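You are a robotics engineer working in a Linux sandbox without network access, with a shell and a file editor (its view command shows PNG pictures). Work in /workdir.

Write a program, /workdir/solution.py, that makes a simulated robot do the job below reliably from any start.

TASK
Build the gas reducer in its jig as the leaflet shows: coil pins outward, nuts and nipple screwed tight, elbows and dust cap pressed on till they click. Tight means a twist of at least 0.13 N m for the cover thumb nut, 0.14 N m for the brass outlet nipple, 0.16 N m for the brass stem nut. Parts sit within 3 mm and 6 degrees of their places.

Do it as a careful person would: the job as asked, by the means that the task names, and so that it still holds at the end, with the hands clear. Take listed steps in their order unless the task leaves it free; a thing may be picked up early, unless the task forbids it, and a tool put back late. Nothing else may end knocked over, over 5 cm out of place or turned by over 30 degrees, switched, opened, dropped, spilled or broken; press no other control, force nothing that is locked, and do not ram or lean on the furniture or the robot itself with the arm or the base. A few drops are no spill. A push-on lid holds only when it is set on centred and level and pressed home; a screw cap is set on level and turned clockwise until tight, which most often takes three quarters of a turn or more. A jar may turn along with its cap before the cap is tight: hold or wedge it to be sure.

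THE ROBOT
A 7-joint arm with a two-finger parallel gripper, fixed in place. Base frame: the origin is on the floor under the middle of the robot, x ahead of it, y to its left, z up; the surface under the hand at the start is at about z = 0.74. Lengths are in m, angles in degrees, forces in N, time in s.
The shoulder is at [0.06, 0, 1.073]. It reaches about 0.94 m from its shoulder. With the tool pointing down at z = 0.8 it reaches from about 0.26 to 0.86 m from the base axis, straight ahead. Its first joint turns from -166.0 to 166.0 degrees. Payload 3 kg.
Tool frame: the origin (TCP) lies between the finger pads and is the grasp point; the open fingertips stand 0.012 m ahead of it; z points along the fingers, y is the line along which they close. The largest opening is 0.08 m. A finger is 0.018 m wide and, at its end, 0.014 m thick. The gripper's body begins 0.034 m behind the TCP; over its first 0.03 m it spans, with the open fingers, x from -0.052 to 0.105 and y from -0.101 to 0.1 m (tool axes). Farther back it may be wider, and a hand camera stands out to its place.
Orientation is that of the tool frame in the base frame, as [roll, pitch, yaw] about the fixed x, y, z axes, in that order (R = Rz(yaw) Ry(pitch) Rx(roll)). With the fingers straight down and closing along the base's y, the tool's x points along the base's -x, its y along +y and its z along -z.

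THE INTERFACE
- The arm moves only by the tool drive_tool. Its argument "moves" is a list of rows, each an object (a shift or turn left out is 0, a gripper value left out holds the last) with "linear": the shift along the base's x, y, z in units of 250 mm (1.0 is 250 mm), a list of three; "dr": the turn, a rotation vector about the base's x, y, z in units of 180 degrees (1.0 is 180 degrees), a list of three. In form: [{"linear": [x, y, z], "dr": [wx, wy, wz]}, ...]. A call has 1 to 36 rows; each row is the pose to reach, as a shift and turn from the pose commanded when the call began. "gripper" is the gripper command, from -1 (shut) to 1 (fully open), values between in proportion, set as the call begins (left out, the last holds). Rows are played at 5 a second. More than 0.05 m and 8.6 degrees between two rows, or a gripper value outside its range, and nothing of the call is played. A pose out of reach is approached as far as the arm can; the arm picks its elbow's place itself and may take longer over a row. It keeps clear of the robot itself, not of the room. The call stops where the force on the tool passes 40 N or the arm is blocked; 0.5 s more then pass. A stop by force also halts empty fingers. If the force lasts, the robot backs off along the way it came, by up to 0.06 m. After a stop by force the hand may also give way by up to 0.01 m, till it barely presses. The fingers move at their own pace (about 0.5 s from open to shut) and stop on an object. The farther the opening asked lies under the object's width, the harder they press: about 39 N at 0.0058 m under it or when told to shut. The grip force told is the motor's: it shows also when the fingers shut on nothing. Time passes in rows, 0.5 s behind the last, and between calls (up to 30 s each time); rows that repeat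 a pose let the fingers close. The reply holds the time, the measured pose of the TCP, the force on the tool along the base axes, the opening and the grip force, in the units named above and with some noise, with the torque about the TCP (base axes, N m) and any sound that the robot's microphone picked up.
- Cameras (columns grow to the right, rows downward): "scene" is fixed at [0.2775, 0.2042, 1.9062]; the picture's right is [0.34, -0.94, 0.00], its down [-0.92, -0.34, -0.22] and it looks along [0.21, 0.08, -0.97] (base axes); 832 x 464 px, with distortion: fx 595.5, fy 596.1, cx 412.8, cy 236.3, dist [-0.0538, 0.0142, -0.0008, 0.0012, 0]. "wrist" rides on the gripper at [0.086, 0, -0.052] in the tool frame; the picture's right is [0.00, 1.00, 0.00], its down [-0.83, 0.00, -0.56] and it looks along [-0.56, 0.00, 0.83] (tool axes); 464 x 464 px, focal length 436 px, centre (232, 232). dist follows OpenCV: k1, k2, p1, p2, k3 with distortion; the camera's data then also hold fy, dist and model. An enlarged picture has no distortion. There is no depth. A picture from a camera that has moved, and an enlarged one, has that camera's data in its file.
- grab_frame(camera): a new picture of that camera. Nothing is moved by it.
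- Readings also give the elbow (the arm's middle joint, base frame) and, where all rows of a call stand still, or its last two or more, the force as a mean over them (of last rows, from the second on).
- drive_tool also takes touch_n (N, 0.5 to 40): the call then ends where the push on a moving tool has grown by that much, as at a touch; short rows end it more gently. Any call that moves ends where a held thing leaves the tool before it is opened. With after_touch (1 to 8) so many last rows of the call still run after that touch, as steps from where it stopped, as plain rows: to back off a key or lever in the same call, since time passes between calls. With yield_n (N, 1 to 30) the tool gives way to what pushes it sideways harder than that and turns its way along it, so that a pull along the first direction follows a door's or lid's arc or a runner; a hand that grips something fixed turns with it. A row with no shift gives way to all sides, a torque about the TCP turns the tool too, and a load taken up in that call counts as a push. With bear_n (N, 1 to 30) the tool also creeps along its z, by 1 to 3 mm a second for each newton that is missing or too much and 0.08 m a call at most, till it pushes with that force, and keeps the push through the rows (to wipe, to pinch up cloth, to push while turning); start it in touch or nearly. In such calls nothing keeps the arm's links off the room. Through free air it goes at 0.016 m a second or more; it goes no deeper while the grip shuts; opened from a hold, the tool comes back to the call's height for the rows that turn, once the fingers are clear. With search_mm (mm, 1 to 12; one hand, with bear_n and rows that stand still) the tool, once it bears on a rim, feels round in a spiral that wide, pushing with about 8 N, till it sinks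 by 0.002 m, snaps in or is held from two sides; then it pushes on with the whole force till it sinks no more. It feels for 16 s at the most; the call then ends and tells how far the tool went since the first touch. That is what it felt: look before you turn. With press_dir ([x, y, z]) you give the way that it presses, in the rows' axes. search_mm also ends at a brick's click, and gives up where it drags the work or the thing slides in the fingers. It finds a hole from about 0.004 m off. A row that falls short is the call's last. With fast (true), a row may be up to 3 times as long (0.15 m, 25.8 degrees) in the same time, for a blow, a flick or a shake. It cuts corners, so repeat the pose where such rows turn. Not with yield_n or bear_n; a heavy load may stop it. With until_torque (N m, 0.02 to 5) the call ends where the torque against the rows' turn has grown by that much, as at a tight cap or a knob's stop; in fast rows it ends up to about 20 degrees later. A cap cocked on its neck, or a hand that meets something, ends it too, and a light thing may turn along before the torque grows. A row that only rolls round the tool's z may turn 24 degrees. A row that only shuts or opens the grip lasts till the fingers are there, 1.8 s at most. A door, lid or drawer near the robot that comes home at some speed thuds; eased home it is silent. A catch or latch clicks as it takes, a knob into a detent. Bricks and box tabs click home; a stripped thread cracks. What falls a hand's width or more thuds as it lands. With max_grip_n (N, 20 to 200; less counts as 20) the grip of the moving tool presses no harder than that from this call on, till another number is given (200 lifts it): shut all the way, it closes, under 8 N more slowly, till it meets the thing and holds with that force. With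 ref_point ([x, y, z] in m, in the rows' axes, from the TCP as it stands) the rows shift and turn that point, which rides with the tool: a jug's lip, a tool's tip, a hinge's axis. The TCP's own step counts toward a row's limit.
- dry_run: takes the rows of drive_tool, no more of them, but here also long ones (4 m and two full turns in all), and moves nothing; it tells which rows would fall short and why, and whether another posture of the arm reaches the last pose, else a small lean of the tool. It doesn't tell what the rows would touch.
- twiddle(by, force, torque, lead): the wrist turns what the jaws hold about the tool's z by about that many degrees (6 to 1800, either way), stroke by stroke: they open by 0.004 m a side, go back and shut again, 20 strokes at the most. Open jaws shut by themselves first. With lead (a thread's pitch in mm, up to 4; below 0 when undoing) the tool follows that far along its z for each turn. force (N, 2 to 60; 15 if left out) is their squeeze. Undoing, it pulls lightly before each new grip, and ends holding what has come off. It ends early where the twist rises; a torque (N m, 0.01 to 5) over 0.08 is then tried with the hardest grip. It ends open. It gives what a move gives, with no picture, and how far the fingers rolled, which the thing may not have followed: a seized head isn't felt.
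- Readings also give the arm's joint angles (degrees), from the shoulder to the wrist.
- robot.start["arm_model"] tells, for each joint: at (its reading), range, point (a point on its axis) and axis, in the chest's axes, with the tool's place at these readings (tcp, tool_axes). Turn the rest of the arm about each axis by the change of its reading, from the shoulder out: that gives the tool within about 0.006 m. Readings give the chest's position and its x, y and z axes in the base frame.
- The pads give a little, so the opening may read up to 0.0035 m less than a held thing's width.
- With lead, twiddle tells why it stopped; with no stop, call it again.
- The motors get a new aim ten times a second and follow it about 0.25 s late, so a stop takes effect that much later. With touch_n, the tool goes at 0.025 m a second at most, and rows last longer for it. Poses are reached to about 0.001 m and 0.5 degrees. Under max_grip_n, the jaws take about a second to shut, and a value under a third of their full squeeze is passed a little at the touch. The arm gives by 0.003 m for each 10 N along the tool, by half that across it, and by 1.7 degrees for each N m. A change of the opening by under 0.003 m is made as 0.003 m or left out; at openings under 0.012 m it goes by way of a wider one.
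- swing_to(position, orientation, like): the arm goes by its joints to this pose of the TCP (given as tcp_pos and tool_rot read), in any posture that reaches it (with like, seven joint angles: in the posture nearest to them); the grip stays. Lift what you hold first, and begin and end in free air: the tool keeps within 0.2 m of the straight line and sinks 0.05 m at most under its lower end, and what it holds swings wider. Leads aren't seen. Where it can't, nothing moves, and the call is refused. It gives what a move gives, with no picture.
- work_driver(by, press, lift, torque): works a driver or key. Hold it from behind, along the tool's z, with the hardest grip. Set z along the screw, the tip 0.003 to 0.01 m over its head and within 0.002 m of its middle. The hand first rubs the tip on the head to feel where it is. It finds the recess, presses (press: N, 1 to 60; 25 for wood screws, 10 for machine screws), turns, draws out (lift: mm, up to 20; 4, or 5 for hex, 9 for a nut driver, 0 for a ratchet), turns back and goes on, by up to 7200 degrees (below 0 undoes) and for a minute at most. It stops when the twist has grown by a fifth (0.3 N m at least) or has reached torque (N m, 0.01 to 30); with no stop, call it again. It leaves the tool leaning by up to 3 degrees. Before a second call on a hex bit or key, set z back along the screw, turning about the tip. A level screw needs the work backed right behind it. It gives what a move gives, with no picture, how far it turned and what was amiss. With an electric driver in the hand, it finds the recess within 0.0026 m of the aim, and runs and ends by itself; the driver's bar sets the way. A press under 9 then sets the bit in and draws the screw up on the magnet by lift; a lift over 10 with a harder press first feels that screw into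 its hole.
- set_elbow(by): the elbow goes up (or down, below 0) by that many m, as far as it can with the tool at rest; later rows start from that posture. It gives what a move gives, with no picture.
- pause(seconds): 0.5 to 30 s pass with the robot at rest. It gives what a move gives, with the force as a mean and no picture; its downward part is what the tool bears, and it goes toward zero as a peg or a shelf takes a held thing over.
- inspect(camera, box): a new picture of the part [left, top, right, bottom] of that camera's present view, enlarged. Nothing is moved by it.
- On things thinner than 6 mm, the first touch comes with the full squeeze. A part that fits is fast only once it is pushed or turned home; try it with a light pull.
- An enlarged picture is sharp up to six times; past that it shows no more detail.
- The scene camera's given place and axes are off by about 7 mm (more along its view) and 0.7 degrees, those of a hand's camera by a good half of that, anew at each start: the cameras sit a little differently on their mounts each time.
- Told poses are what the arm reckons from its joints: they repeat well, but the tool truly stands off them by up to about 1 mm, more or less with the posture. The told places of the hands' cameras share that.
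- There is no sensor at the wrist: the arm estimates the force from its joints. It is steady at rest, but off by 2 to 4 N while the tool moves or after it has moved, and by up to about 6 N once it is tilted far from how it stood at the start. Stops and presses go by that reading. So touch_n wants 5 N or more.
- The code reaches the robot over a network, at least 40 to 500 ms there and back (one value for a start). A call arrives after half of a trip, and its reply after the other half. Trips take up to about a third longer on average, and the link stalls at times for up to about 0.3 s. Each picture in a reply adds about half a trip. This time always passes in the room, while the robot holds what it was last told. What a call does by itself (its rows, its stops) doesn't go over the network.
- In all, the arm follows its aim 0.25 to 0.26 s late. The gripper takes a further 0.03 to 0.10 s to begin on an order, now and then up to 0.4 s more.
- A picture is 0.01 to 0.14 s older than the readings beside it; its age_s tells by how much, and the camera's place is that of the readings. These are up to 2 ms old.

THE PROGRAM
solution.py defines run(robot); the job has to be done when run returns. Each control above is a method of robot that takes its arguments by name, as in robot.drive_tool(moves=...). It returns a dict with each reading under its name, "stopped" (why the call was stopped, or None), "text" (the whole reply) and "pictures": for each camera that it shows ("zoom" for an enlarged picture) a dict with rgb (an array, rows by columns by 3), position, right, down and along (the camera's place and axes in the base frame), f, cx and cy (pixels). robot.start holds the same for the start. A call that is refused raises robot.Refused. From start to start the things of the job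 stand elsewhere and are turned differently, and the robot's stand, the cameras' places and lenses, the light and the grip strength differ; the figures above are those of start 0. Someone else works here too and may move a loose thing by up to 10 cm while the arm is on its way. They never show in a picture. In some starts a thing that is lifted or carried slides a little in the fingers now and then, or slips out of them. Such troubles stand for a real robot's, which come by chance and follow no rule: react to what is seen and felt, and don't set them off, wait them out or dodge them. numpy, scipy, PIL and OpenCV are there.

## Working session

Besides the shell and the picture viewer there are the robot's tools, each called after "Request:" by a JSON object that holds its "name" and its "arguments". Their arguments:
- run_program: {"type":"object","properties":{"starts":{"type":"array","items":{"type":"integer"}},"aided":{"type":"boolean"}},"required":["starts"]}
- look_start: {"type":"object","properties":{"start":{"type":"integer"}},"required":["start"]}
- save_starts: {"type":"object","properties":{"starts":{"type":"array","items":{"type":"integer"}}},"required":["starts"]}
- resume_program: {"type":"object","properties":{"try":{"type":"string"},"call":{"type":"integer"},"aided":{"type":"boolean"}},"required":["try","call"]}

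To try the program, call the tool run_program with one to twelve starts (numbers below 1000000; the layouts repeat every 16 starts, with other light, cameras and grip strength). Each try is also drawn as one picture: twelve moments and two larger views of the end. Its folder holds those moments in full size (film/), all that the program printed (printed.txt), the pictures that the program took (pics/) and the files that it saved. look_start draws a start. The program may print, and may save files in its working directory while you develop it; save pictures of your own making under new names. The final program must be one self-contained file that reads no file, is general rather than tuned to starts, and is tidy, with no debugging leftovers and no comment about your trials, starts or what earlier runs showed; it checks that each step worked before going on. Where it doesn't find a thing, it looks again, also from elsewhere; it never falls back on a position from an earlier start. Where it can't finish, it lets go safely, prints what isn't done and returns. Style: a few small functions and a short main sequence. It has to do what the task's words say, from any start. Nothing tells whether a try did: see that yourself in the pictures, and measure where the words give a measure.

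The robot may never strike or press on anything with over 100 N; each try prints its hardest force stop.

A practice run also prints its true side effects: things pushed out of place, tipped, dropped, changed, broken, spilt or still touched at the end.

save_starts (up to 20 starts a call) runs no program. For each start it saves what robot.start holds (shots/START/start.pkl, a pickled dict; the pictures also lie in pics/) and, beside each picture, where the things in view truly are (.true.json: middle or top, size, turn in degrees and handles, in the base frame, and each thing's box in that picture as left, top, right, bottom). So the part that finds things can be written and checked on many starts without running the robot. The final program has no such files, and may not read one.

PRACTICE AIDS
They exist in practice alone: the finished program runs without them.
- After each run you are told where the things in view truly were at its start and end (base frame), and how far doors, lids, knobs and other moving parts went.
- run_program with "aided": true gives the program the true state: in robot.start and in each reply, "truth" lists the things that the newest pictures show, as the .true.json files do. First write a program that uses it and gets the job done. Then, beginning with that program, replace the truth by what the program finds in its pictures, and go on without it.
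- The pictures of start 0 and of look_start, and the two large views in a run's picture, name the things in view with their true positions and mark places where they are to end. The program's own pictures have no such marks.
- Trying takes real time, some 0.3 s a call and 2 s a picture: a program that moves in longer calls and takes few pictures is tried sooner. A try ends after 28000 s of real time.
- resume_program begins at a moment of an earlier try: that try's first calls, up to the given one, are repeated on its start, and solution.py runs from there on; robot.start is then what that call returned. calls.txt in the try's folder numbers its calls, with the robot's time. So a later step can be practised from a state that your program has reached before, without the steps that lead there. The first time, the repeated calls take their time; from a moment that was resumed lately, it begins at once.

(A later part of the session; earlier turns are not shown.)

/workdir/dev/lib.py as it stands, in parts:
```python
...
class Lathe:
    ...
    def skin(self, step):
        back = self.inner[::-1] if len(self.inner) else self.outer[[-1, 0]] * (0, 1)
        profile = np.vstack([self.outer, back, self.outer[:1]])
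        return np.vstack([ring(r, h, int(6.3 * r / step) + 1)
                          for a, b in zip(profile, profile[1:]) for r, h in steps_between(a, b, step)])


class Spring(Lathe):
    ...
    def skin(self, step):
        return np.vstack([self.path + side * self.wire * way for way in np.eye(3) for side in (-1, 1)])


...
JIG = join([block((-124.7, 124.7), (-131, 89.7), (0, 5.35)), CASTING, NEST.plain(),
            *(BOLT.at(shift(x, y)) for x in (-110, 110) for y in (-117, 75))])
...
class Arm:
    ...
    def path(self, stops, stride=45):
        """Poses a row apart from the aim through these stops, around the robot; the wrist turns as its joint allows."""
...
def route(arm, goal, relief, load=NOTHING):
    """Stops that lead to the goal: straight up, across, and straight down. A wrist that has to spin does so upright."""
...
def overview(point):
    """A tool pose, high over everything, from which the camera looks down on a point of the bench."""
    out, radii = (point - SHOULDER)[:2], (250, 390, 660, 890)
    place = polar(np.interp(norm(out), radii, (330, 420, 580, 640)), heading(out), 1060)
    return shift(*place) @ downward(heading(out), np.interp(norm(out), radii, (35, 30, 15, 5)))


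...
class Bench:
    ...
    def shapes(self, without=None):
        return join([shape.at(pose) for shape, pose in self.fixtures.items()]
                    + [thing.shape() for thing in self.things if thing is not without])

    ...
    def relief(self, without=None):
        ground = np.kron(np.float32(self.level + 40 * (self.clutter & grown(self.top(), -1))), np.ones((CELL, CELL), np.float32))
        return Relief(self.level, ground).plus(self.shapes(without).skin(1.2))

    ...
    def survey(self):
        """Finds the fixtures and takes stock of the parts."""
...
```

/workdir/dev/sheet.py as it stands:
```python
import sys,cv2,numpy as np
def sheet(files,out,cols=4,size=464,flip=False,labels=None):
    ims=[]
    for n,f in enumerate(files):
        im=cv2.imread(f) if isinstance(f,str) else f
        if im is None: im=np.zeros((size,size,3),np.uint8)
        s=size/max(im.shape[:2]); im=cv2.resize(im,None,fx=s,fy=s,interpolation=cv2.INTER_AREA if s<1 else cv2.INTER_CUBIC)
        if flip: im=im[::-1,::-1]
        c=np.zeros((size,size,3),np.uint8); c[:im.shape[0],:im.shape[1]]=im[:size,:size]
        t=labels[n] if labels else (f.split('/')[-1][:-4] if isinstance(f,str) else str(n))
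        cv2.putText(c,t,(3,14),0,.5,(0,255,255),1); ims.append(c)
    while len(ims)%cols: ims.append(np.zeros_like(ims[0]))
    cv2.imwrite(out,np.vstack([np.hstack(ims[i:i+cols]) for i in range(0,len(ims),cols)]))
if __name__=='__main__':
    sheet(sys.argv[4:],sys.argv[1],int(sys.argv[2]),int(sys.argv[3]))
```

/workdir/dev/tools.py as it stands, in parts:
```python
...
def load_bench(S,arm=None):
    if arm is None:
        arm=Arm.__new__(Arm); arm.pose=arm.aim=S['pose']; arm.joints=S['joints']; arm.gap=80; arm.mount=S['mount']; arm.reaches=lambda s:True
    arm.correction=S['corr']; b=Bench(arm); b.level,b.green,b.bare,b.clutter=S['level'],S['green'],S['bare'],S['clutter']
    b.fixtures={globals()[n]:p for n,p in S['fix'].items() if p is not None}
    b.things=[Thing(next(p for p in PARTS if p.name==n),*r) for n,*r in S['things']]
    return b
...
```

```bash
cd /workdir; sed -n '/DONE nipple/,$p' runs/019_start13/log.txt | cut -c1-250 | head -70
```

```text
DONE nipple 651.7
   m43 d [ 0.05 -0.11  0.  ] [ 0.   -0.   -0.01] match 0.68
== plan elbow False t 657.8 # 176 at [603.  71. 750.] tilt 90 tool [91.  0.  0.] -> [ 55. 663. 751.] [90. -0.  0.] w 42 e 4.0 cpu 0.8
   m44 look d [ 0.1 -0.1 -0. ] match 0.50
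    #180 drive {'touch_n': 8} t 670.9 [602.7  83.6 754.6] F [0.8, 0.6, -1.2] gap 49.0 0.0 j [ 27  36 -16 124  23  23 -98] 
    #181 drive {'gripper': -1.0} t 672.8 [602.5  83.5 754.3] F [0.7, 0.7, -1.3] gap 41.5 29.3 j [ 27  36 -16 124  23  23 -98] 
   m45 hand d [-0.  -0.6  0.1] [-0.1 -1.  -0. ] drift [0. 0. 0.] matches [0.   0.49 0.54 0.53]
    #186 drive {'touch_n': 8} t 685.0 [ 33.  663.1 754.4] F [-0.8, -0.4, -0.3] gap 41.5 28.8 j [97 48 -5 97  6 37 -1] 
  lowered True off [-0.4  0.2  0. ] z 11.5
   m46 d [-0.2  -0.11  0.01] [ 0.   -0.    0.01] match 0.68
== plan elbow False t 694.4 # 192 at [ 34. 650. 750.] tilt 90 tool [173.  50.  -9.] -> [766. 221. 748.] [105. -40.  -0.] w 47 e 14.4 cpu 0.3
   m47 look d [-0.7 -0.  -0. ] match 0.54
    #197 drive {'touch_n': 8} t 711.9 [ 20.8 649.6 759.6] F [-2.4, 0.4, 1.0] gap 53.6 0.2 j [112  53  -9  90 -50  60 -37] 
    #198 drive {'gripper': -1.0} t 713.8 [ 20.8 649.5 759.7] F [-2.4, 0.3, 0.9] gap 46.1 29.2 j [112  53  -9  90 -50  60 -37] 
   m48 hand d [ 0.  -0.7  0. ] [ 0.1 -0.1 -0.3] drift [-0.  -0.  -0.1] matches [0.79 0.67 0.65 0.65]
    #203 drive {'touch_n': 8} t 726.1 [756.8 208.4 780.7] F [-0.9, 0.6, -1.0] gap 46.1 29.1 j [   0   60   13   72   33   59 -118] 
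  lowered True off [ 0.5  0.2 -0.6] z 7.5
    #206 set_e {'by': 0.2} t 729.8 [756.7 208.4 835.2] F [0.1, 2.4, -1.7] gap 55.1 0.0 j [  -1   54   14   76   33   61 -116] out of reach, approached as far as the arm can: row 1
== plan elbow True t 729.8 # 207 at [754. 218. 769.] tilt 0 tool [105.  -0.  -0.] -> [394. 388. 774.] [134.   0.   0.] w 47 e 2.1 cpu 0.1
   m49 look d [ 0.7 -0.8 -0. ] match 0.43
    #211 drive {'touch_n': 8} t 742.6 [754.3 216.  781.8] F [-0.7, 0.5, 0.3] gap 54.1 0.1 j [ 22  54  -6  80   7  47 -91] 
    #212 drive {'gripper': -1.0} t 744.1 [754.2 216.  781.5] F [-0.6, 0.6, 0.3] gap 46.4 29.0 j [ 22  54  -6  80   7  47 -91] 
   m50 hand d [ 0.4 -0.3  0.6] [-0.1  0.3 -0.2] drift [-0.2  0.6 -0.2] matches [0.36 0.36 0.32 0.33]
    #216 drive {'touch_n': 8} t 758.1 [385.1 378.3 819.8] F [0.9, -1.1, -0.1] gap 46.4 28.8 j [ 45  19   4 137  -3  23 -83] stopped in row 5: TOUCH
    #217 drive {'bear_n': 8, 'search_mm': 3, 'press_dir': [0, 0, -1]} t 761.4 [385.  377.6 808.6] F [-0.1, 1.0, -1.1] gap 46.4 29.2 j [ 44  21   5 138  -2  21 -84] the tool went since the first touch: [0.0002, -0.0011, -0.0111] | stopped in row 3: it
  lowered True off [ 0.8 -0.6  0.3] z 34.3
    #218 drive {'bear_n': 25} t 764.6 [385.2 377.8 807.3] F [-5.0, -5.3, 24.6] gap 46.4 28.9 j [ 44  21   5 137  -3  21 -84] heard: snap
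   m51 d [-0.23 -0.21 -0.  ] [ 0.   -0.   -0.01] match 0.44
   m52 check d [-0.1  0.  -0.1] [ 0.1 -0.1  0. ] drift [-0.1  0.3 -0.1] matches [0.36 0.48 0.48 0.47]
DONE elbow 779.0
   m53 d [-0.61  0.03 -0.  ] [ 0.    0.   -0.05] match 0.68
== plan elbow False t 788.3 # 227 at [792. 345. 750.] tilt 90 NO WAY
== rough [ 40. -24.   0.] w 52 e 6.4
   m54 look d [-0.4  0.3 -0. ] match 0.50
    #232 drive {'touch_n': 8} t 799.8 [794.9 349.1 756. ] F [-2.3, 0.1, -1.1] gap 58.0 0.1 j [ 25  66   1  69  14  22 -27] 
    #233 drive {'gripper': -1.0} t 801.2 [794.9 349.  755.8] F [-2.3, 0.3, -1.1] gap 46.6 29.2 j [ 25  66   1  69  14  22 -27] 
    #236 drive {'touch_n': 8} t 812.5 [ 29.2 649.2 755.8] F [0.6, -0.9, 1.1] gap 46.6 28.7 j [ 55  55  36 100 -10  36 -92] stopped in row 11: TOUCH
 rec m55 [ 33. 651.] 28 ('elbow', 0.52, 'tilt', 90) 3.8
   m56 d [0.07 0.15 0.  ] [ 0.   -0.   -0.04] match 0.68
== plan elbow False t 831.7 # 245 at [ 35. 649. 750.] tilt 90 tool [174.  50.  -9.] -> [766. 220. 748.] [105. -40.  -0.] w 47 e 14.4 cpu 0.3
   m57 look d [-0.5  0.  -0. ] match 0.54
    #250 drive {'touch_n': 8} t 850.0 [ 22.8 648.5 759.3] F [-2.7, 1.6, -0.3] gap 53.6 0.0 j [102  52   3  91 -60  65 -33] 
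    #251 drive {'gripper': -1.0} t 851.9 [ 22.7 648.6 759.3] F [-2.8, 0.9, 0.5] gap 46.1 29.4 j [102  52   3  90 -60  65 -34] 
   m58 hand d [ 0.3 -0.9  0.4] [ 0.1 -0.1 -0.3] drift [-0.2  0.2 -0.2] matches [0.81 0.65 0.67 0.66]
    #256 drive {'touch_n': 8} t 865.9 [756.  207.9 780.9] F [-2.0, 1.5, -0.9] gap 46.1 28.9 j [  -7   62   22   74   24   56 -114] 
  lowered True off [-0.  -0.2 -0.3] z 7.7
== plan elbow True t 868.4 # 259 at [754. 217. 769.] tilt 0 tool [105.  -0.  -0.] -> [457. 322. 774.] [134.   0.   0.] w 47 e 2.1 cpu 0.2
   m59 look d [ 0.6 -0.9 -0. ] match 0.38
    #263 drive {'touch_n': 8} t 880.4 [754.8 216.2 781.4] F [0.3, 0.8, 1.0] gap 54.1 0.1 j [ 15  54   3  79  -3  47 -85] 
    #264 drive {'gripper': -1.0} t 881.8 [754.7 216.1 781.5] F [0.3, 0.6, 0.6] gap 46.2 29.3 j [ 15  54   3  79  -3  47 -85] 
   m60 hand d [ -1.7 -25.9   1.5] [ -2.3  -0.8 179. ] drift [0.2 0.3 0.3] matches [0.42 0.47 0.59 0.59]
    #267 drive {} t 891.5 [448.7 312.6 824. ] F [-2.7, -4.6, 2.2] gap 46.2 28.8 j [ 41  18  -2 137   4  25 -12] stopped in row 13: the force on the tool passed its limit at 55 N (the readings are from after the stop); the commanded pose is now the me
Trying again, since the arm was stopped: stopped in row 13: the force on the tool passed its limit at 55 N (the readings are from after the stop); the commanded pose is now the measured one.
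    #270 drive {'touch_n': 8} t 900.7 [  8.5 654.2 775.6] F [0.3, 0.2, 0.8] gap 46.2 28.7 j [ 82  44  12 101 -13  36  27] 
 rec m61 [  2. 681.] 28 ('elbow', 0.56, 'tilt', 90) 3.8
   m62 d [-0.28  1.42 -0.  ] [ 0.   -0.    0.58] match 0.44
   m63 d [-0.03  0.43 -0.  ] [0.   0.   0.24] match 0.69
== plan elbow False t 942.7 # 280 at [  3. 678. 750.] tilt 90 tool [24.  0. -0.] -> [583. 133. 751.] [-0.  0.  0.] w 42 e 4.8 cpu 0.8
   m64 look d [-0.3  0.1 -0. ] match 0.48
    #285 drive {'touch_n': 8} t 959.7 [ 14.  682.5 753.8] F [-0.2, 0.2, -0.7] gap 49.0 0.0 j [87 50  8 92 -9 38 76] 
    #286 drive {'gripper': -1.0} t 961.1 [ 13.9 682.8 754.1] F [0.8, 1.2, 0.1] gap 41.7 29.0 j [87 50  8 92 -9 38 76] 
   m65 hand d [ 0.2 -0.3  0.4] [ 0.9 -0.6  0.5] drift [-0.  0. -0.] matches [0.   0.47 0.51 0.51]
    #291 drive {'touch_n': 8} t 973.5 [582.7 154.2 753.9] F [-1.2, 0.9, 1.0] gap 41.7 29.1 j [ 21  34  -4 125  10  22   8] 
  lowered True off [-0.1  0.2 -0.2] z 11.3
   m66 d [-0.04  0.07  0.  ] [ 0.    0.   -0.04] match 0.68
== plan elbow False t 979.5 # 296 at [570. 154. 750.] tilt 90 tool [83. 50. -9.] -> [767. 221. 748.] [105. -40.  -0.] w 47 e 14.1 cpu 0.3
   m67 look d [-0.5  0.6 -0. ] match 0.60
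    #301 drive {'touch_n': 8} t 994.4 [569.3 167.2 759.8] F [-1.5, 0.3, 3.1] gap 53.6 0.0 j [ 47  44 -18 110 -37  60 -27] 
    #302 drive {'gripper': -1.0} t 995.8 [569.3 167.3 759.9] F [-1.2, 1.6, 3.2] gap 46.1 28.6 j [ 47  44 -18 110 -37  60 -27] 
   m68 hand d [ 0.5 -1.2  0.7] [ 0.1  0.  -0. ] drift [-0.2  0.4 -0.3] matches [0.8  0.66 0.66 0.65]
```

```bash
cd /workdir; grep -n -B16 "^Traceback" runs/019_start15/log.txt | cut -c1-250; tail -8 runs/019_start15/calls.txt; cat > /tmp/prof.py <<'E'
import sys,pickle,time; sys.path.insert(0,'/workdir/dev')
from tools import *
import cProfile,pstats,resource
b=load_bench(pickle.load(open('runs/019_start13/survey.pkl','rb'))['state'])
b.relief()
for name,f in (('relief',b.relief),('top',b.top),('skin',lambda:b.shapes().skin(1.2)),('route',lambda r=b.relief():route(b.arm,overview(b.fixtures[JIG][:3,3]),r))):
    t=time.process_time(); x=f(); print(name,round(time.process_time()-t,3),getattr(x,'shape',''))
print(resource.getrusage(resource.RUSAGE_SELF).ru_maxrss/1000)
E
python /tmp/prof.py
```

```text
203-  lowered True off [-2.4  2.2 -1.6] z 6.3
204-    #412 set_e {'by': 0.2} t 1361.1 [641.6 182.5 830.8] F [1.1, 1.7, -1.7] gap 55.0 0.0 j [ 47  50 -19  90 143 -32 -83] out of reach, approached as far as the arm can: row 1
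205-    dry would fall short: row 1, 2, 3, 4, 5, 6, 7, 8, 9, 10, 11, 12, 13, 14, 15, 16, 17, 18, 19, 20, 21, 22, 23, 24, 25 (row 1: joint 5, 6 at its end (1 is at the shoulder); short by 0.003 m and 2.0 degrees; another posture of the arm reaches the
206-    dry would fall short: row 6, 7, 8, 9, 10, 11, 12, 13, 14, 15, 16, 17, 18, 19, 20, 21, 22, 23 (row 6: joint 5, 6 at its end (1 is at the shoulder); short by 0.003 m and 6.0 degrees; another posture of the arm reaches the last pose)
207-    dry would fall short: row 9, 10, 11, 12, 13, 14, 15, 16, 17, 18 (row 9: joint 5, 6 at its end (1 is at the shoulder); short by 0.002 m and 3.0 degrees; another posture of the arm reaches the last pose)
208-    dry would fall short: row 9, 10, 11, 12, 13, 14, 15, 16, 17, 18 (row 9: joint 5, 6 at its end (1 is at the shoulder); short by 0.002 m and 3.0 degrees; another posture of the arm reaches the last pose)
209-    dry would fall short: row 9, 10, 11, 12, 13, 14, 15, 16, 17 (row 9: joint 5, 6 at its end (1 is at the shoulder); short by 0.002 m and 3.0 degrees; another posture of the arm reaches the last pose)
210-    dry would fall short: row 9, 10, 11, 12, 13, 14, 15, 16, 17, 18 (row 9: joint 5, 6 at its end (1 is at the shoulder); short by 0.002 m and 3.0 degrees; another posture of the arm reaches the last pose)
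211-    dry would fall short: row 9, 10, 11, 12, 13, 14, 15, 16, 17, 18 (row 9: joint 5, 6 at its end (1 is at the shoulder); short by 0.002 m and 3.0 degrees; another posture of the arm reaches the last pose)
212-    dry would fall short: row 9, 10, 11, 12, 13, 14, 15, 16, 17, 18 (row 9: joint 5, 6 at its end (1 is at the shoulder); short by 0.002 m and 3.0 degrees; another posture of the arm reaches the last pose)
213-    dry would fall short: row 9, 10, 11, 12, 13, 14, 15, 16, 17, 18, 19, 20 (row 9: joint 5, 6 at its end (1 is at the shoulder); short by 0.002 m and 3.0 degrees; another posture of the arm reaches the last pose)
214-    dry would fall short: row 9, 10, 11, 12, 13, 14, 15, 16, 17, 18, 19, 20 (row 9: joint 5, 6 at its end (1 is at the shoulder); short by 0.002 m and 3.0 degrees; another posture of the arm reaches the last pose)
215-    dry would fall short: row 11, 12, 13, 14, 15, 16, 17, 18, 19, 20 (row 11: joint 5, 6 at its end (1 is at the shoulder); short by 0.004 m and 178.0 degrees; another posture of the arm reaches the last pose)
216-    dry would fall short: row 12, 13, 14, 15, 16, 17, 18, 19, 20, 21, 22 (row 12: joint 5, 6 at its end (1 is at the shoulder); short by 0.022 m and 172.0 degrees; another posture of the arm reaches the last pose)
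217-== plan elbow False t 1361.1 # 425 at [665. 197. 768.] tilt 0 tool [150. -36.  -0.] -> [691. -29. 750.] [-82.  54.  10.] w 47 e 13.8 cpu 1.0
218-    #426 drive {'gripper': 1.0} t 1368.7 [639.6 180.4 830. ] F [1.5, 0.8, 0.0] gap 80.0 0.1 j [  45   50  -23   86  164  -33 -106] out of reach, approached as far as the arm can: row 3 (row 3: joint 5, 6 at its end (1 is at the shoulder); short b
219:Traceback (most recent call last):
419 1364.1 s dry_run
420 1364.4 s dry_run
421 1364.8 s dry_run
422 1365.2 s dry_run
423 1366.1 s dry_run
424 1366.5 s dry_run
425 1366.9 s dry_run
426 1368.7 s drive_tool
relief 0.257 
top 0.003 (600, 600)
skin 0.007 (601026, 3)
route 0.017 
224.32
```

```bash
cd /workdir; sed -n '195,204p;218p' runs/019_start15/log.txt | cut -c1-420; echo; grep -h "set_e" runs/019_start*/log.txt | cut -c1-170; echo; grep -h "    dry" runs/019_start{0,1,2,3,4,5,7,8,9,13}/log.txt | cut -c1-300
```

```text
   m84 d [-0.88  0.51 -0.  ] [ 0.   -0.    0.02] match 0.61
== plan elbow False t 1298.1 # 396 at [-18. 590. 749.] tilt 90 tool [-173.   50.    9.] -> [658. 186. 747.] [150. -40.  -0.] w 47 e 14.4 cpu 0.3
   m85 look d [-1.  -0.2 -0. ] match 0.51
    #401 drive {'touch_n': 8} t 1315.9 [-30.9 589.9 759. ] F [0.9, 0.0, 1.4] gap 53.6 0.0 j [108  51   3  94 -49  72 -40] 
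    #402 drive {'gripper': -1.0} t 1317.8 [-30.7 590.3 759.1] F [1.0, -0.7, 2.5] gap 46.0 25.9 j [108  51   3  93 -49  72 -41] 
   m86 hand d [ 0.8 26.4  1.5] [114.7   0.5 138. ] drift [-0.2 -0.5 -0.3] matches [0.7  0.56 0.65 0.56]
    #408 drive {'touch_n': 8} t 1338.7 [643.2 180.3 788.1] F [1.5, 0.8, 0.2] gap 46.0 25.4 j [ 54  58 -29  88 151 -27 -83] stopped in row 7: TOUCH
    #409 drive {'bear_n': 8, 'search_mm': 3, 'press_dir': [0, 0, -1]} t 1356.5 [642.2 181.  780.5] F [1.9, -2.6, 7.6] gap 46.0 26.2 j [ 49  57 -22  88 144 -28 -81] the tool went since the first touch: [0.0, 0.0004, -0.0036]
  lowered True off [-2.4  2.2 -1.6] z 6.3
    #412 set_e {'by': 0.2} t 1361.1 [641.6 182.5 830.8] F [1.1, 1.7, -1.7] gap 55.0 0.0 j [ 47  50 -19  90 143 -32 -83] out of reach, approached as far as the arm can: row 1
    #426 drive {'gripper': 1.0} t 1368.7 [639.6 180.4 830. ] F [1.5, 0.8, 0.0] gap 80.0 0.1 j [  45   50  -23   86  164  -33 -106] out of reach, approached as far as the arm can: row 3 (row 3: joint 5, 6 at its end (1 is at the shoulder); short by 0.003 m and 8.0 degrees)

    #97 set_e {'by': 0.2} t 351.1 [754.5 147.7 820.3] F [-0.4, -0.1, 1.7] gap 19.8 0.0 j [  -1   54    7   76   37   66 -123] out of reach, approached as far as the arm c
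    #182 set_e {'by': 0.2} t 551.6 [686.7 293.5 866.4] F [-1.3, -2.1, 0.8] gap 23.8 0.0 j [  10   47    8   81   37   69 -124] out of reach, approached as far as the arm 
    #252 set_e {'by': 0.2} t 846.1 [760.3 203.1 834.9] F [0.0, -0.9, 2.7] gap 54.7 0.1 j [  -5   51   18   84   42   50 -115] out of reach, approached as far as the arm c
    #390 set_e {'by': 0.2} t 1232.0 [109.  564.6 783.9] F [-0.5, -2.5, 0.6] gap 30.6 0.0 j [  63   40   14  108   28   55 -140] out of reach, approached as far as the arm
    #219 set_e {'by': 0.2} t 696.8 [424.8 212.6 894.2] F [-0.4, -0.6, 0.4] gap 25.2 0.0 j [ 66  -3 -37 152  -2  30 119] out of reach, approached as far as the arm can: ro
    #253 set_e {'by': 0.2} t 794.9 [625.6 -78.2 807.8] F [0.7, 1.3, 1.2] gap 50.5 0.1 j [ 10  30 -16 122  16  30 -19] out of reach, approached as far as the arm can: row 
    #343 set_e {'by': 0.2} t 1035.3 [651.  -78.6 806.9] F [1.0, -0.1, -0.2] gap 50.5 0.2 j [ -4  32  -3 116   4  33 -11] out of reach, approached as far as the arm can: r
    #359 set_e {'by': 0.2} t 1068.8 [754.4  65.6 836.7] F [2.0, -0.1, 0.9] gap 55.1 0.0 j [ -12   52   11   78   33   68 -125] out of reach, approached as far as the arm 
    #151 set_e {'by': 0.2} t 499.9 [681.3 302.4 865.2] F [-0.4, 2.1, -0.7] gap 24.0 0.1 j [  11   46    8   84   39   67 -124] out of reach, approached as far as the arm 
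    #168 set_e {'by': 0.2} t 638.0 [426.5 353.3 895. ] F [0.6, 1.6, 0.8] gap 25.2 0.1 j [ 80  12 -35 135  12  36 100] out of reach, approached as far as the arm can: row 
    #206 set_e {'by': 0.2} t 729.8 [756.7 208.4 835.2] F [0.1, 2.4, -1.7] gap 55.1 0.0 j [  -1   54   14   76   33   61 -116] out of reach, approached as far as the arm c
    #147 set_e {'by': 0.2} t 529.8 [575.5 270.5 864.8] F [-0.7, -2.2, -0.7] gap 23.9 0.1 j [   0   35   20  105   28   65 -134] out of reach, approached as far as the arm
    #305 set_e {'by': 0.2} t 1047.9 [648.9 173.9 833.6] F [0.8, -1.1, -0.8] gap 55.0 0.0 j [  -5   36   14  108   42   50 -128] out of reach, approached as far as the arm
    #412 set_e {'by': 0.2} t 1361.1 [641.6 182.5 830.8] F [1.1, 1.7, -1.7] gap 55.0 0.0 j [ 47  50 -19  90 143 -32 -83] out of reach, approached as far as the arm can: ro
    #222 set_e {'by': 0.2} t 610.4 [577.3 279.1 866.9] F [0.5, 0.2, 0.1] gap 23.8 0.0 j [  11   33    8  106   39   66 -135] out of reach, approached as far as the arm ca
    #295 set_e {'by': 0.2} t 893.6 [669.4 195.6 836.3] F [2.2, 0.0, -2.2] gap 54.7 0.2 j [   5   46    4   87   32   72 -136] out of reach, approached as far as the arm c
    #345 set_e {'by': 0.2} t 1022.0 [669.9 195.3 836. ] F [3.5, -2.2, 0.2] gap 54.7 0.1 j [ 9 54 -5 76 46 90 40] out of reach, approached as far as the arm can: row 1
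    #142 set_e {'by': 0.2} t 493.2 [710.5 -62.3 834.9] F [-1.1, -1.7, 0.7] gap 69.9 0.2 j [ 10  38 -16 103  10  41 -10] out of reach, approached as far as the arm can: ro
    #257 set_e {'by': 0.2} t 892.6 [689.4 206.1 834.7] F [0.0, -1.6, 3.1] gap 54.8 0.0 j [11 53 -8 78 53 85 43] out of reach, approached as far as the arm can: row 1
    #152 set_e {'by': 0.2} t 508.6 [713.7 269.5 865.9] F [-1.0, 1.0, 1.3] gap 24.1 0.0 j [  -2   47   19   87   37   57 -117] out of reach, approached as far as the arm c
    #254 set_e {'by': 0.2} t 848.4 [789.1 174.5 835.4] F [-0.9, 0.4, -0.1] gap 55.1 0.0 j [ 2 56  1 74 62 65 57] out of reach, approached as far as the arm can: row 1
    #163 set_e {'by': 0.2} t 537.2 [645.1 270.2 866.8] F [1.2, 0.7, -1.4] gap 23.7 0.1 j [   8   40    9   95   38   65 -128] out of reach, approached as far as the arm c
    #340 set_e {'by': 0.2} t 1051.8 [720.4 174.6 833.6] F [1.5, 2.1, -2.1] gap 54.8 0.0 j [-12  53  19  84  41  67  53] out of reach, approached as far as the arm can: ro
    #222 set_e {'by': 0.2} t 636.0 [ 689.  -207.3  866. ] F [-1.5, -2.5, -0.5] gap 24.0 0.2 j [ -48   43   25   94   29   58 -120] out of reach, approached as far as the 
    #323 set_e {'by': 0.2} t 1017.3 [ 672.  -327.3  834.9] F [-0.4, -2.2, -0.2] gap 55.0 0.0 j [ -55   50   23   88   26   54 -114] out of reach, approached as far as the
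    #159 set_e {'by': 0.2} t 508.9 [709.3 190.9 862.8] F [2.5, 2.4, 1.6] gap 23.8 0.0 j [   3   35    8  106   74   41 -125] out of reach, approached as far as the arm ca
    #175 set_e {'by': 0.2} t 637.4 [461.2 246.  895.5] F [0.4, 0.3, 0.2] gap 25.2 0.0 j [ 68   6 -36 143   6  33 109] out of reach, approached as far as the arm can: row 
    #214 set_e {'by': 0.2} t 741.0 [787.4 103.4 832.8] F [1.5, 1.8, 0.3] gap 54.7 0.0 j [  -6   54    9   76   39   59 -115] out of reach, approached as far as the arm ca
    #249 set_e {'by': 0.2} t 836.6 [155.8 494.1 806.7] F [0.2, 0.3, 0.2] gap 50.4 0.1 j [  54   24   22  135   -5   26 -101] out of reach, approached as far as the arm ca
    #285 set_e {'by': 0.2} t 952.8 [155.9 494.5 809.6] F [0.2, 0.2, 0.2] gap 50.0 0.0 j [  50   24   26  134   -2   27 -104] out of reach, approached as far as the arm ca
    #335 set_e {'by': 0.2} t 1092.9 [459.3 389.5 866.9] F [-0.4, 0.2, -0.4] gap 44.6 0.1 j [ 19  22  24 125 -12  36 -84] out of reach, approached as far as the arm can: r
    #146 set_e {'by': 0.2} t 471.3 [471.3 160.9 826.1] F [-0.1, -0.3, 1.1] gap 23.5 0.1 j [ 59  15 -34 147  16  22 -94] out of reach, approached as far as the arm can: ro
    #163 set_e {'by': 0.2} t 515.4 [654.4 332.5 866.6] F [-2.0, 1.2, -1.6] gap 24.0 0.0 j [  22   43   -2   88   48   67 -127] out of reach, approached as far as the arm 
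    #240 set_e {'by': 0.2} t 816.8 [730.1 236.8 835.2] F [-1.4, 1.3, -1.0] gap 54.8 0.0 j [  -4   52   18   82   37   60 -120] out of reach, approached as far as the arm 
    #289 set_e {'by': 0.2} t 961.5 [486.7 150.4 807.6] F [-0.8, -0.1, 0.4] gap 50.5 0.0 j [ 37  17 -15 145  20  19   3] out of reach, approached as far as the arm can: ro
    #356 set_e {'by': 0.2} t 1149.1 [727.6 236.3 834.6] F [-3.3, 0.7, -0.3] gap 55.1 0.1 j [ 17  53 -13  80  69  75  48] out of reach, approached as far as the arm can: r
    #371 set_e {'by': 0.2} t 1183.1 [378.4 314.7 853.1] F [-0.5, 0.2, -0.1] gap 55.4 0.0 j [ 88  11 -41 147  17  26  77] out of reach, approached as far as the arm can: r
    #408 set_e {'by': 0.2} t 1277.2 [352.4 496.8 850.2] F [-0.2, -0.1, -0.4] gap 31.9 0.0 j [ 87  27 -28 120  22  37 -46] out of reach, approached as far as the arm can: 

    dry would fall short: row 13, 15 (row 13: the arm is stretched; short by 0.021 m and 248.0 degrees; another posture of the arm reaches the last pose)
    dry would fall short: row 14, 16 (row 14: the arm is stretched; short by 0.021 m and 246.0 degrees; another posture of the arm reaches the last pose)
    dry would fall short: row 24, 25 (row 24: the arm would meet the robot's body; short by 0.006 m and 75.0 degrees; another posture of the arm reaches the last pose)
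    dry would fall short: row 12, 13, 14, 15, 16, 17, 18, 19 (row 12: joint 7 at its end (1 is at the shoulder); short by 0.003 m and 33.0 degrees; another posture of the arm reaches the last pose)
    dry would fall short: row 12, 13, 14 (row 12: joint 7 at its end (1 is at the shoulder); short by 0.003 m and 33.0 degrees; another posture of the arm reaches the last pose)
    dry would fall short: row 12, 13 (row 12: joint 7 at its end (1 is at the shoulder); short by 0.003 m and 27.0 degrees; another posture of the arm reaches the last pose)
    dry would fall short: row 12, 13, 14 (row 12: joint 7 at its end (1 is at the shoulder); short by 0.003 m and 27.0 degrees; another posture of the arm reaches the last pose)
    dry would fall short: row 12, 13, 14 (row 12: joint 7 at its end (1 is at the shoulder); short by 0.003 m and 33.0 degrees; another posture of the arm reaches the last pose)
    dry would fall short: row 12, 13 (row 12: joint 7 at its end (1 is at the shoulder); short by 0.003 m and 27.0 degrees; another posture of the arm reaches the last pose)
    dry would fall short: row 12, 13 (row 12: joint 7 at its end (1 is at the shoulder); short by 0.003 m and 27.0 degrees; another posture of the arm reaches the last pose)
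    dry would fall short: row 12, 13 (row 12: joint 7 at its end (1 is at the shoulder); short by 0.003 m and 27.0 degrees; another posture of the arm reaches the last pose)
    dry would fall short: row 12, 13 (row 12: joint 7 at its end (1 is at the shoulder); short by 0.001 m and 48.0 degrees; another posture of the arm reaches the last pose)
    dry would fall short: row 15, 16, 17, 18, 19 (row 15: joint 7 at its end (1 is at the shoulder); short by 0.001 m and 73.0 degrees; another posture of the arm reaches the last pose)
    dry would fall short: row 22 (row 22: joint 7 at its end (1 is at the shoulder); short by 0.005 m and 121.0 degrees; another posture of the arm reaches the last pose)
    dry would fall short: row 12, 13, 14, 15, 16, 17 (row 12: the arm would meet the robot's body; short by 0.008 m and 107.0 degrees; another posture of the arm reaches the last pose)
    dry would fall short: row 12, 13, 14, 15, 16, 17 (row 12: the arm would meet the robot's body; short by 0.008 m and 108.0 degrees; another posture of the arm reaches the last pose)
    dry would fall short: row 11, 12, 13, 14, 15, 16 (row 11: the arm would meet the robot's body; short by 0.003 m and 104.0 degrees; another posture of the arm reaches the last pose)
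    dry would fall short: row 8, 9, 10, 11, 12, 13, 14, 15, 16, 17, 18, 19 (row 8: the arm would meet the robot's body; short by 0.003 m and 105.0 degrees; another posture of the arm reaches the last pose)
    dry would fall short: row 12, 13, 14, 15, 16, 17, 18, 19 (row 12: the arm would meet the robot's body; short by 0.003 m and 96.0 degrees; another posture of the arm reaches the last pose)
    dry would fall short: row 12, 13, 14, 15, 16, 17, 18, 19, 20, 21, 22 (row 12: the arm would meet the robot's body; short by 0.003 m and 96.0 degrees; another posture of the arm reaches the last pose)
    dry would fall short: row 12, 13, 14, 15, 16, 17, 18, 19 (row 12: the arm would meet the robot's body; short by 0.003 m and 96.0 degrees; another posture of the arm reaches the last pose)
    dry would fall short: row 11, 12, 13, 14, 15, 16, 17, 18, 19 (row 11: the arm would meet the robot's body; short by 0.003 m and 104.0 degrees; another posture of the arm reaches the last pose)
    dry would fall short: row 11, 12, 13, 14, 15, 16, 17, 18, 19 (row 11: the arm would meet the robot's body; short by 0.003 m and 104.0 degrees; another posture of the arm reaches the last pose)
    dry would fall short: row 11, 12, 13, 14, 15, 16, 17, 18 (row 11: the arm would meet the robot's body; short by 0.003 m and 104.0 degrees; another posture of the arm reaches the last pose)
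    dry would fall short: row 11, 12, 13, 14, 15, 16, 17, 18, 19 (row 11: the arm would meet the robot's body; short by 0.003 m and 104.0 degrees; another posture of the arm reaches the last pose)
    dry would fall short: row 11, 12, 13, 14, 15, 16, 17, 18, 19 (row 11: the arm would meet the robot's body; short by 0.003 m and 104.0 degrees; another posture of the arm reaches the last pose)
    dry would fall short: row 22, 23, 24, 25, 26, 27 (row 22: the arm would meet the robot's body; short by 0.002 m and 102.0 degrees; another posture of the arm reaches the last pose)
    dry would fall short: row 15, 16, 17, 18, 19 (row 15: joint 7 at its end (1 is at the shoulder); short by 0.009 m and 76.0 degrees; another posture of the arm reaches the last pose)
    dry would fall short: row 12, 13, 14, 15, 16, 17 (row 12: joint 7 at its end (1 is at the shoulder); short by 0.006 m and 111.0 degrees; another posture of the arm reaches the last pose)
    dry would fall short: row 12, 13, 14, 15, 16, 17, 18, 19, 20, 21 (row 12: joint 7 at its end (1 is at the shoulder); short by 0.005 m and 97.0 degrees; another posture of the arm reaches the last pose)
    dry would fall short: row 12, 13, 14, 15, 16, 17 (row 12: joint 7 at its end (1 is at the shoulder); short by 0.006 m and 110.0 degrees; another posture of the arm reaches the last pose)
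    dry would fall short: row 13, 14, 15, 16, 17, 18, 19, 20, 21, 22 (row 13: joint 7 at its end (1 is at the shoulder); short by 0.004 m and 92.0 degrees; another posture of the arm reaches the last pose)
    dry would fall short: row 12, 13, 14, 15, 16, 17 (row 12: joint 7 at its end (1 is at the shoulder); short by 0.006 m and 112.0 degrees; another posture of the arm reaches the last pose)
    dry would fall short: row 12, 13, 14, 15, 16, 17, 18, 19, 20, 21, 22 (row 12: joint 7 at its end (1 is at the shoulder); short by 0.005 m and 104.0 degrees; another posture of the arm reaches the last pose)
    dry would fall short: row 3, 4, 5, 6, 7, 8, 9, 10, 11, 12, 13, 14, 15, 16, 17, 18 (row 3: the arm is stretched; short by 0.004 m and 11.0 degrees; another posture of the arm reaches the last pose)
    dry would fall short: row 15, 16, 17, 18, 19, 20 (row 15: joint 7 at its end (1 is at the shoulder); short by 0.01 m and 84.0 degrees; another posture of the arm reaches the last pose)
    dry would fall short: row 16 (row 16: joint 7 at its end (1 is at the shoulder); short by 0.016 m and 66.0 degrees; another posture of the arm reaches the last pose)
    dry would fall short: row 4, 5, 6, 7, 8, 9, 10, 15, 16, 17, 18, 19 (row 4: the arm is stretched; short by 0.002 m and 3.0 degrees; another posture of the arm reaches the last pose)
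```

```bash
cd /workdir; grep -n -B22 -A3 "#215 drive" runs/019_start15/log.txt | cut -c1-230; grep -n -B6 -A6 "#253 drive" runs/019_start2/log.txt | cut -c1-230; grep -n -B4 -A6 "#163 drive" runs/019_start7/log.txt | cut -c1-230;  grep -n -B4 -A6 "#103 drive" runs/019_start13/log.txt | cut -c1-230
```

```text
80-    #175 drive {'touch_n': 8} t 704.1 [389.1 179.9 753.4] F [0.9, -1.2, 0.5] gap 48.9 0.1 j [  30   20    0  157    4    2 -100] 
81-    #176 drive {'gripper': -1.0} t 705.5 [388.9 179.8 753.5] F [1.2, -0.9, 0.2] gap 41.6 26.1 j [  30   20    0  157    4    2 -100] 
82-   m42 hand d [0.1 0.3 0.2] [ 0.  -1.1  0.6] drift [-0.  0. -0.] matches [0.   0.47 0.47 0.49]
83-    #181 drive {'touch_n': 8} t 717.8 [-17.  603.9 753.4] F [0.5, -0.9, 2.5] gap 41.6 26.3 j [ 85  41  12 111 -16  30  17] 
84-  lowered True off [0.2 0.7 0.1] z 11.6
85-   m43 d [-0.48  0.58 -0.01] [ 0.    0.   -0.06] match 0.61
86-== plan elbow False t 727.4 # 187 at [-18. 590. 749.] tilt 90 tool [173.  50.  -9.] -> [659. 186. 747.] [135. -40.  -0.] w 47 e 14.3 cpu 0.3
87-   m44 look d [-0.3 -0.6 -0. ] match 0.46
88-    #192 drive {'touch_n': 8} t 744.7 [-31.1 589.5 759.2] F [0.9, 1.7, 2.0] gap 53.6 0.1 j [105  48   6 100 -59  68 -26] 
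89-    #193 drive {'gripper': -1.0} t 746.2 [-30.7 589.5 759.2] F [1.2, 1.0, 1.4] gap 46.0 25.8 j [105  48   6 100 -59  67 -26] 
90-   m45 hand d [ 1.5 -0.8  1.8] [-0.2 -0.5  0.1] drift [-0.2 -0.2 -0.3] matches [0.69 0.61 0.66 0.6 ]
91-    #198 drive {'touch_n': 8} t 763.1 [657.1 170.2 782.8] F [0.1, -2.9, 1.2] gap 46.0 26.3 j [  -6   52   17   87   18   69 -138] 
92-  lowered True off [-0.4 -0.2 -0.2] z 7.8
93-== plan elbow True t 765.8 # 201 at [650. 177. 768.] tilt 0 tool [135.  -0.  -0.] -> [286. 352. 773.] [135.  -0.   0.] w 47 e 2.0 cpu 0.2
94-   m46 look d [ 0.3 -0.9 -0. ] match 0.37
95-    #205 drive {'touch_n': 8} t 776.5 [650.2 176.3 780.7] F [-0.2, -0.6, 1.0] gap 54.0 0.0 j [  13   38    4  111   -4   32 -114] 
96-    #206 drive {'gripper': -1.0} t 778.0 [650.3 176.3 780.9] F [-0.3, -0.7, 0.9] gap 46.4 26.1 j [  13   38    4  111   -4   32 -114] 
97-   m47 hand d [ -0.5 -24.7   0.2] [ -0.4  -3.4 179.7] drift [ 0.2 -0.1  0.3] matches [0.28 0.32 0.39 0.27]
98-    #211 drive {'touch_n': 8} t 794.6 [294.  361.1 821.6] F [-0.4, -0.8, -0.3] gap 46.4 25.9 j [ 67  11  -9 152   7  15  98] stopped in row 4: TOUCH
99-    #212 drive {'bear_n': 8, 'search_mm': 3, 'press_dir': [0, 0, -1]} t 804.4 [287.3 357.1 821.1] F [2.6, -3.3, 5.5] gap 46.4 25.8 j [ 68  11  -9 153   6  15  99] the tool went since the first touch: [-0.0066, -0.0038, -0.0003]
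100-  lowered False off [-7.1 -3.5 13.1] z 47.3
101-   m48 hand d [ 1.2 -1.8  0.9] [-0.4 -2.2  0.6] drift [-0.7  0.7 -0.7] matches [0.42 0.42 0.3  0.21]
102:    #215 drive {} t 809.9 [293.4 359.8 821.6] F [-0.6, -0.1, 1.8] gap 46.4 26.4 j [ 65  11  -6 152  10  15  94] stopped in row 3: the force on the tool passed its limit at 40 N (the readings are from after the stop); the comma
103-Trying again, since the arm was stopped: stopped in row 3: the force on the tool passed its limit at 40 N (the readings are from after the stop); the commanded pose is now the measured one.
104-    #218 drive {'touch_n': 8} t 819.2 [584.1 -22.3 775.2] F [-0.8, -0.3, 3.3] gap 46.4 25.9 j [ 19  31 -19 128  21  27 -62] 
105- rec m49 [591.   2.] 28 ('elbow', 0.5, 'tilt', 90) 5.2
121-   m58 d [ 0.46 -0.48 -0.  ] [ 0.   -0.    0.09] match 0.58
122-== plan elbow False t 767.2 # 244 at [751. 246. 750.] tilt 90 tool [60. -0.  0.] -> [ 51. 631. 752.] [90. -0.  0.] w 42 e 4.1 cpu 0.8
123-   m59 look d [-0.1  0.5 -0. ] match 0.39
124-    #248 drive {'touch_n': 8} t 781.4 [756.6 257.1 754.6] F [0.5, -1.0, 1.0] gap 49.0 0.0 j [ 30  61 -14  72  17  49 -48] 
125-    #249 drive {'gripper': -1.0} t 783.5 [756.6 257.1 754.6] F [0.7, -0.8, 0.8] gap 41.4 39.0 j [ 30  61 -14  72  17  49 -48] 
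126-   m60 hand d [-25.4   0.8  -2.4] [  -1.3 -179.9    1.3] drift [ 0.  0. -0.] matches [0.   0.46 0.47 0.53]
127:    #253 drive {} t 794.5 [ 34.1 633.6 771.3] F [0.6, -1.7, 1.8] gap 41.4 38.8 j [ 71  53  18  87  12  64 -46] stopped in row 10: the force on the tool passed its limit at 40 N (the readings are from after the stop); the comma
128-Trying again, since the arm was stopped: stopped in row 10: the force on the tool passed its limit at 40 N (the readings are from after the stop); the commanded pose is now the measured one.
129-    #255 drive {'touch_n': 8} t 800.2 [ 38.8 607.6 769.9] F [0.9, -1.2, 2.3] gap 41.4 39.2 j [ 68  48  20  96  14  58 -46] 
130- rec m61 [ 36. 592.] 28 ('elbow', 0.38, 'tilt', 90) 4.8
131-   m62 d [0.2  0.02 0.01] [ 0.   -0.   -0.01] match 0.39
132-   m63 d [ 0.09 -0.03  0.  ] [0.   0.   0.03] match 0.58
133-== plan elbow False t 822.8 # 265 at [ 39. 591. 750.] tilt 90 tool [124.  -0.   0.] -> [ 51. 631. 752.] [90.  0.  0.] w 42 e 4.2 cpu 0.8
71-   m39 look d [ 0.2 -0.1 -0. ] match 0.75
72-    #158 drive {'touch_n': 8} t 489.5 [ 635.7 -188.9  780.3] F [-0.3, -1.5, 0.8] gap 32.3 0.1 j [-10  37  -8 113   9  31 -22] 
73-    #159 drive {'gripper': -1.0} t 491.5 [ 635.6 -188.9  780.4] F [-0.3, -1.4, 0.8] gap 24.0 21.2 j [-10  37  -8 113   9  31 -22] 
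74-   m40 hand d [-0.3 -0.7 -0.5] [0.6 0.1 0. ] drift [ 0.1 -0.   0.1] matches [0.38 0.71 0.71 0.69]
75:    #163 drive {'touch_n': 8} t 499.0 [501.9  -0.4 800.1] F [1.2, -2.1, -0.1] gap 24.0 20.4 j [  5  16  -4 147   6  16  -4] stopped in row 3: the force on the tool passed its limit at 40 N (the readings are from after the stop)
76-  lowered True off [ 0.1 -0.5  1.2] z 49.3
77-   m41 d [ 0.18  0.28 -0.01] [-0.    0.   -0.02] match 0.43
78-   m42 check d [-0. -0.  0.] [0.1 0.4 0. ] drift [ 0.1 -0.1  0.1] matches [0.41 0.81 0.7  0.82]
79-DONE copper washer 511.1
80-== plan dust cap True t 511.1 # 170 at [ 388. -386.  751.] tilt 0 tool [63. -0.  0.] -> [600. -95. 782.] [60.  0.  0.] w 29 e 0.0 cpu 0.2
81-   m43 look d [0.9 0.6 0. ] match 0.48
42-DONE copper washer 360.4
43-== plan dust cap True t 360.4 # 98 at [588. 213. 751.] tilt 0 tool [105.  -0.  -0.] -> [562. 358. 782.] [105.   0.  -0.] w 29 e 0.0 cpu 0.2
44-   m29 look d [0. 1. 0.] match 0.46
45-    #102 drive {'touch_n': 8} t 370.0 [588.3 214.1 758.2] F [0.3, -0.7, 1.2] gap 36.2 0.1 j [ 24  36  -2 120   3  24 -85] 
46:    #103 drive {'gripper': -1.0} t 371.6 [588.5 214.2 758.7] F [-0.4, 0.8, 0.8] gap 28.1 28.3 j [ 24  35  -2 120   3  24 -85] stopped in row 1: the force on the tool passed its limit at 40 N (the readings are from after the sto
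47-    #104 drive {'gripper': -1.0} t 373.0 [588.4 214.2 758.7] F [1.0, 0.9, 1.1] gap 28.2 28.8 j [ 24  35  -2 120   3  24 -85] 
48-   m30 hand d [ 0.1 -0.5  0.2] [ 0.2  0.2 -0. ] drift [-0.2 -0.  -0.3] matches [0.57 0.6  0.64 0.59]
49-    #108 drive {'touch_n': 8} t 383.9 [561.9 358.1 802.1] F [-1.6, 0.3, 5.1] gap 28.1 28.5 j [ 36  35   0 112   1  33 -70] 
50-  lowered True off [0.5 0.2 1.5] z 43.7
51-    #109 drive {'bear_n': 25} t 387.1 [561.6 358.4 801.1] F [-8.8, -3.3, 24.2] gap 28.1 28.3 j [ 36  35   0 111   1  33 -70] heard: snap
52-   m31 d [ 0.24 -0.21 -0.  ] [-0.    0.   -0.03] match 0.44
```

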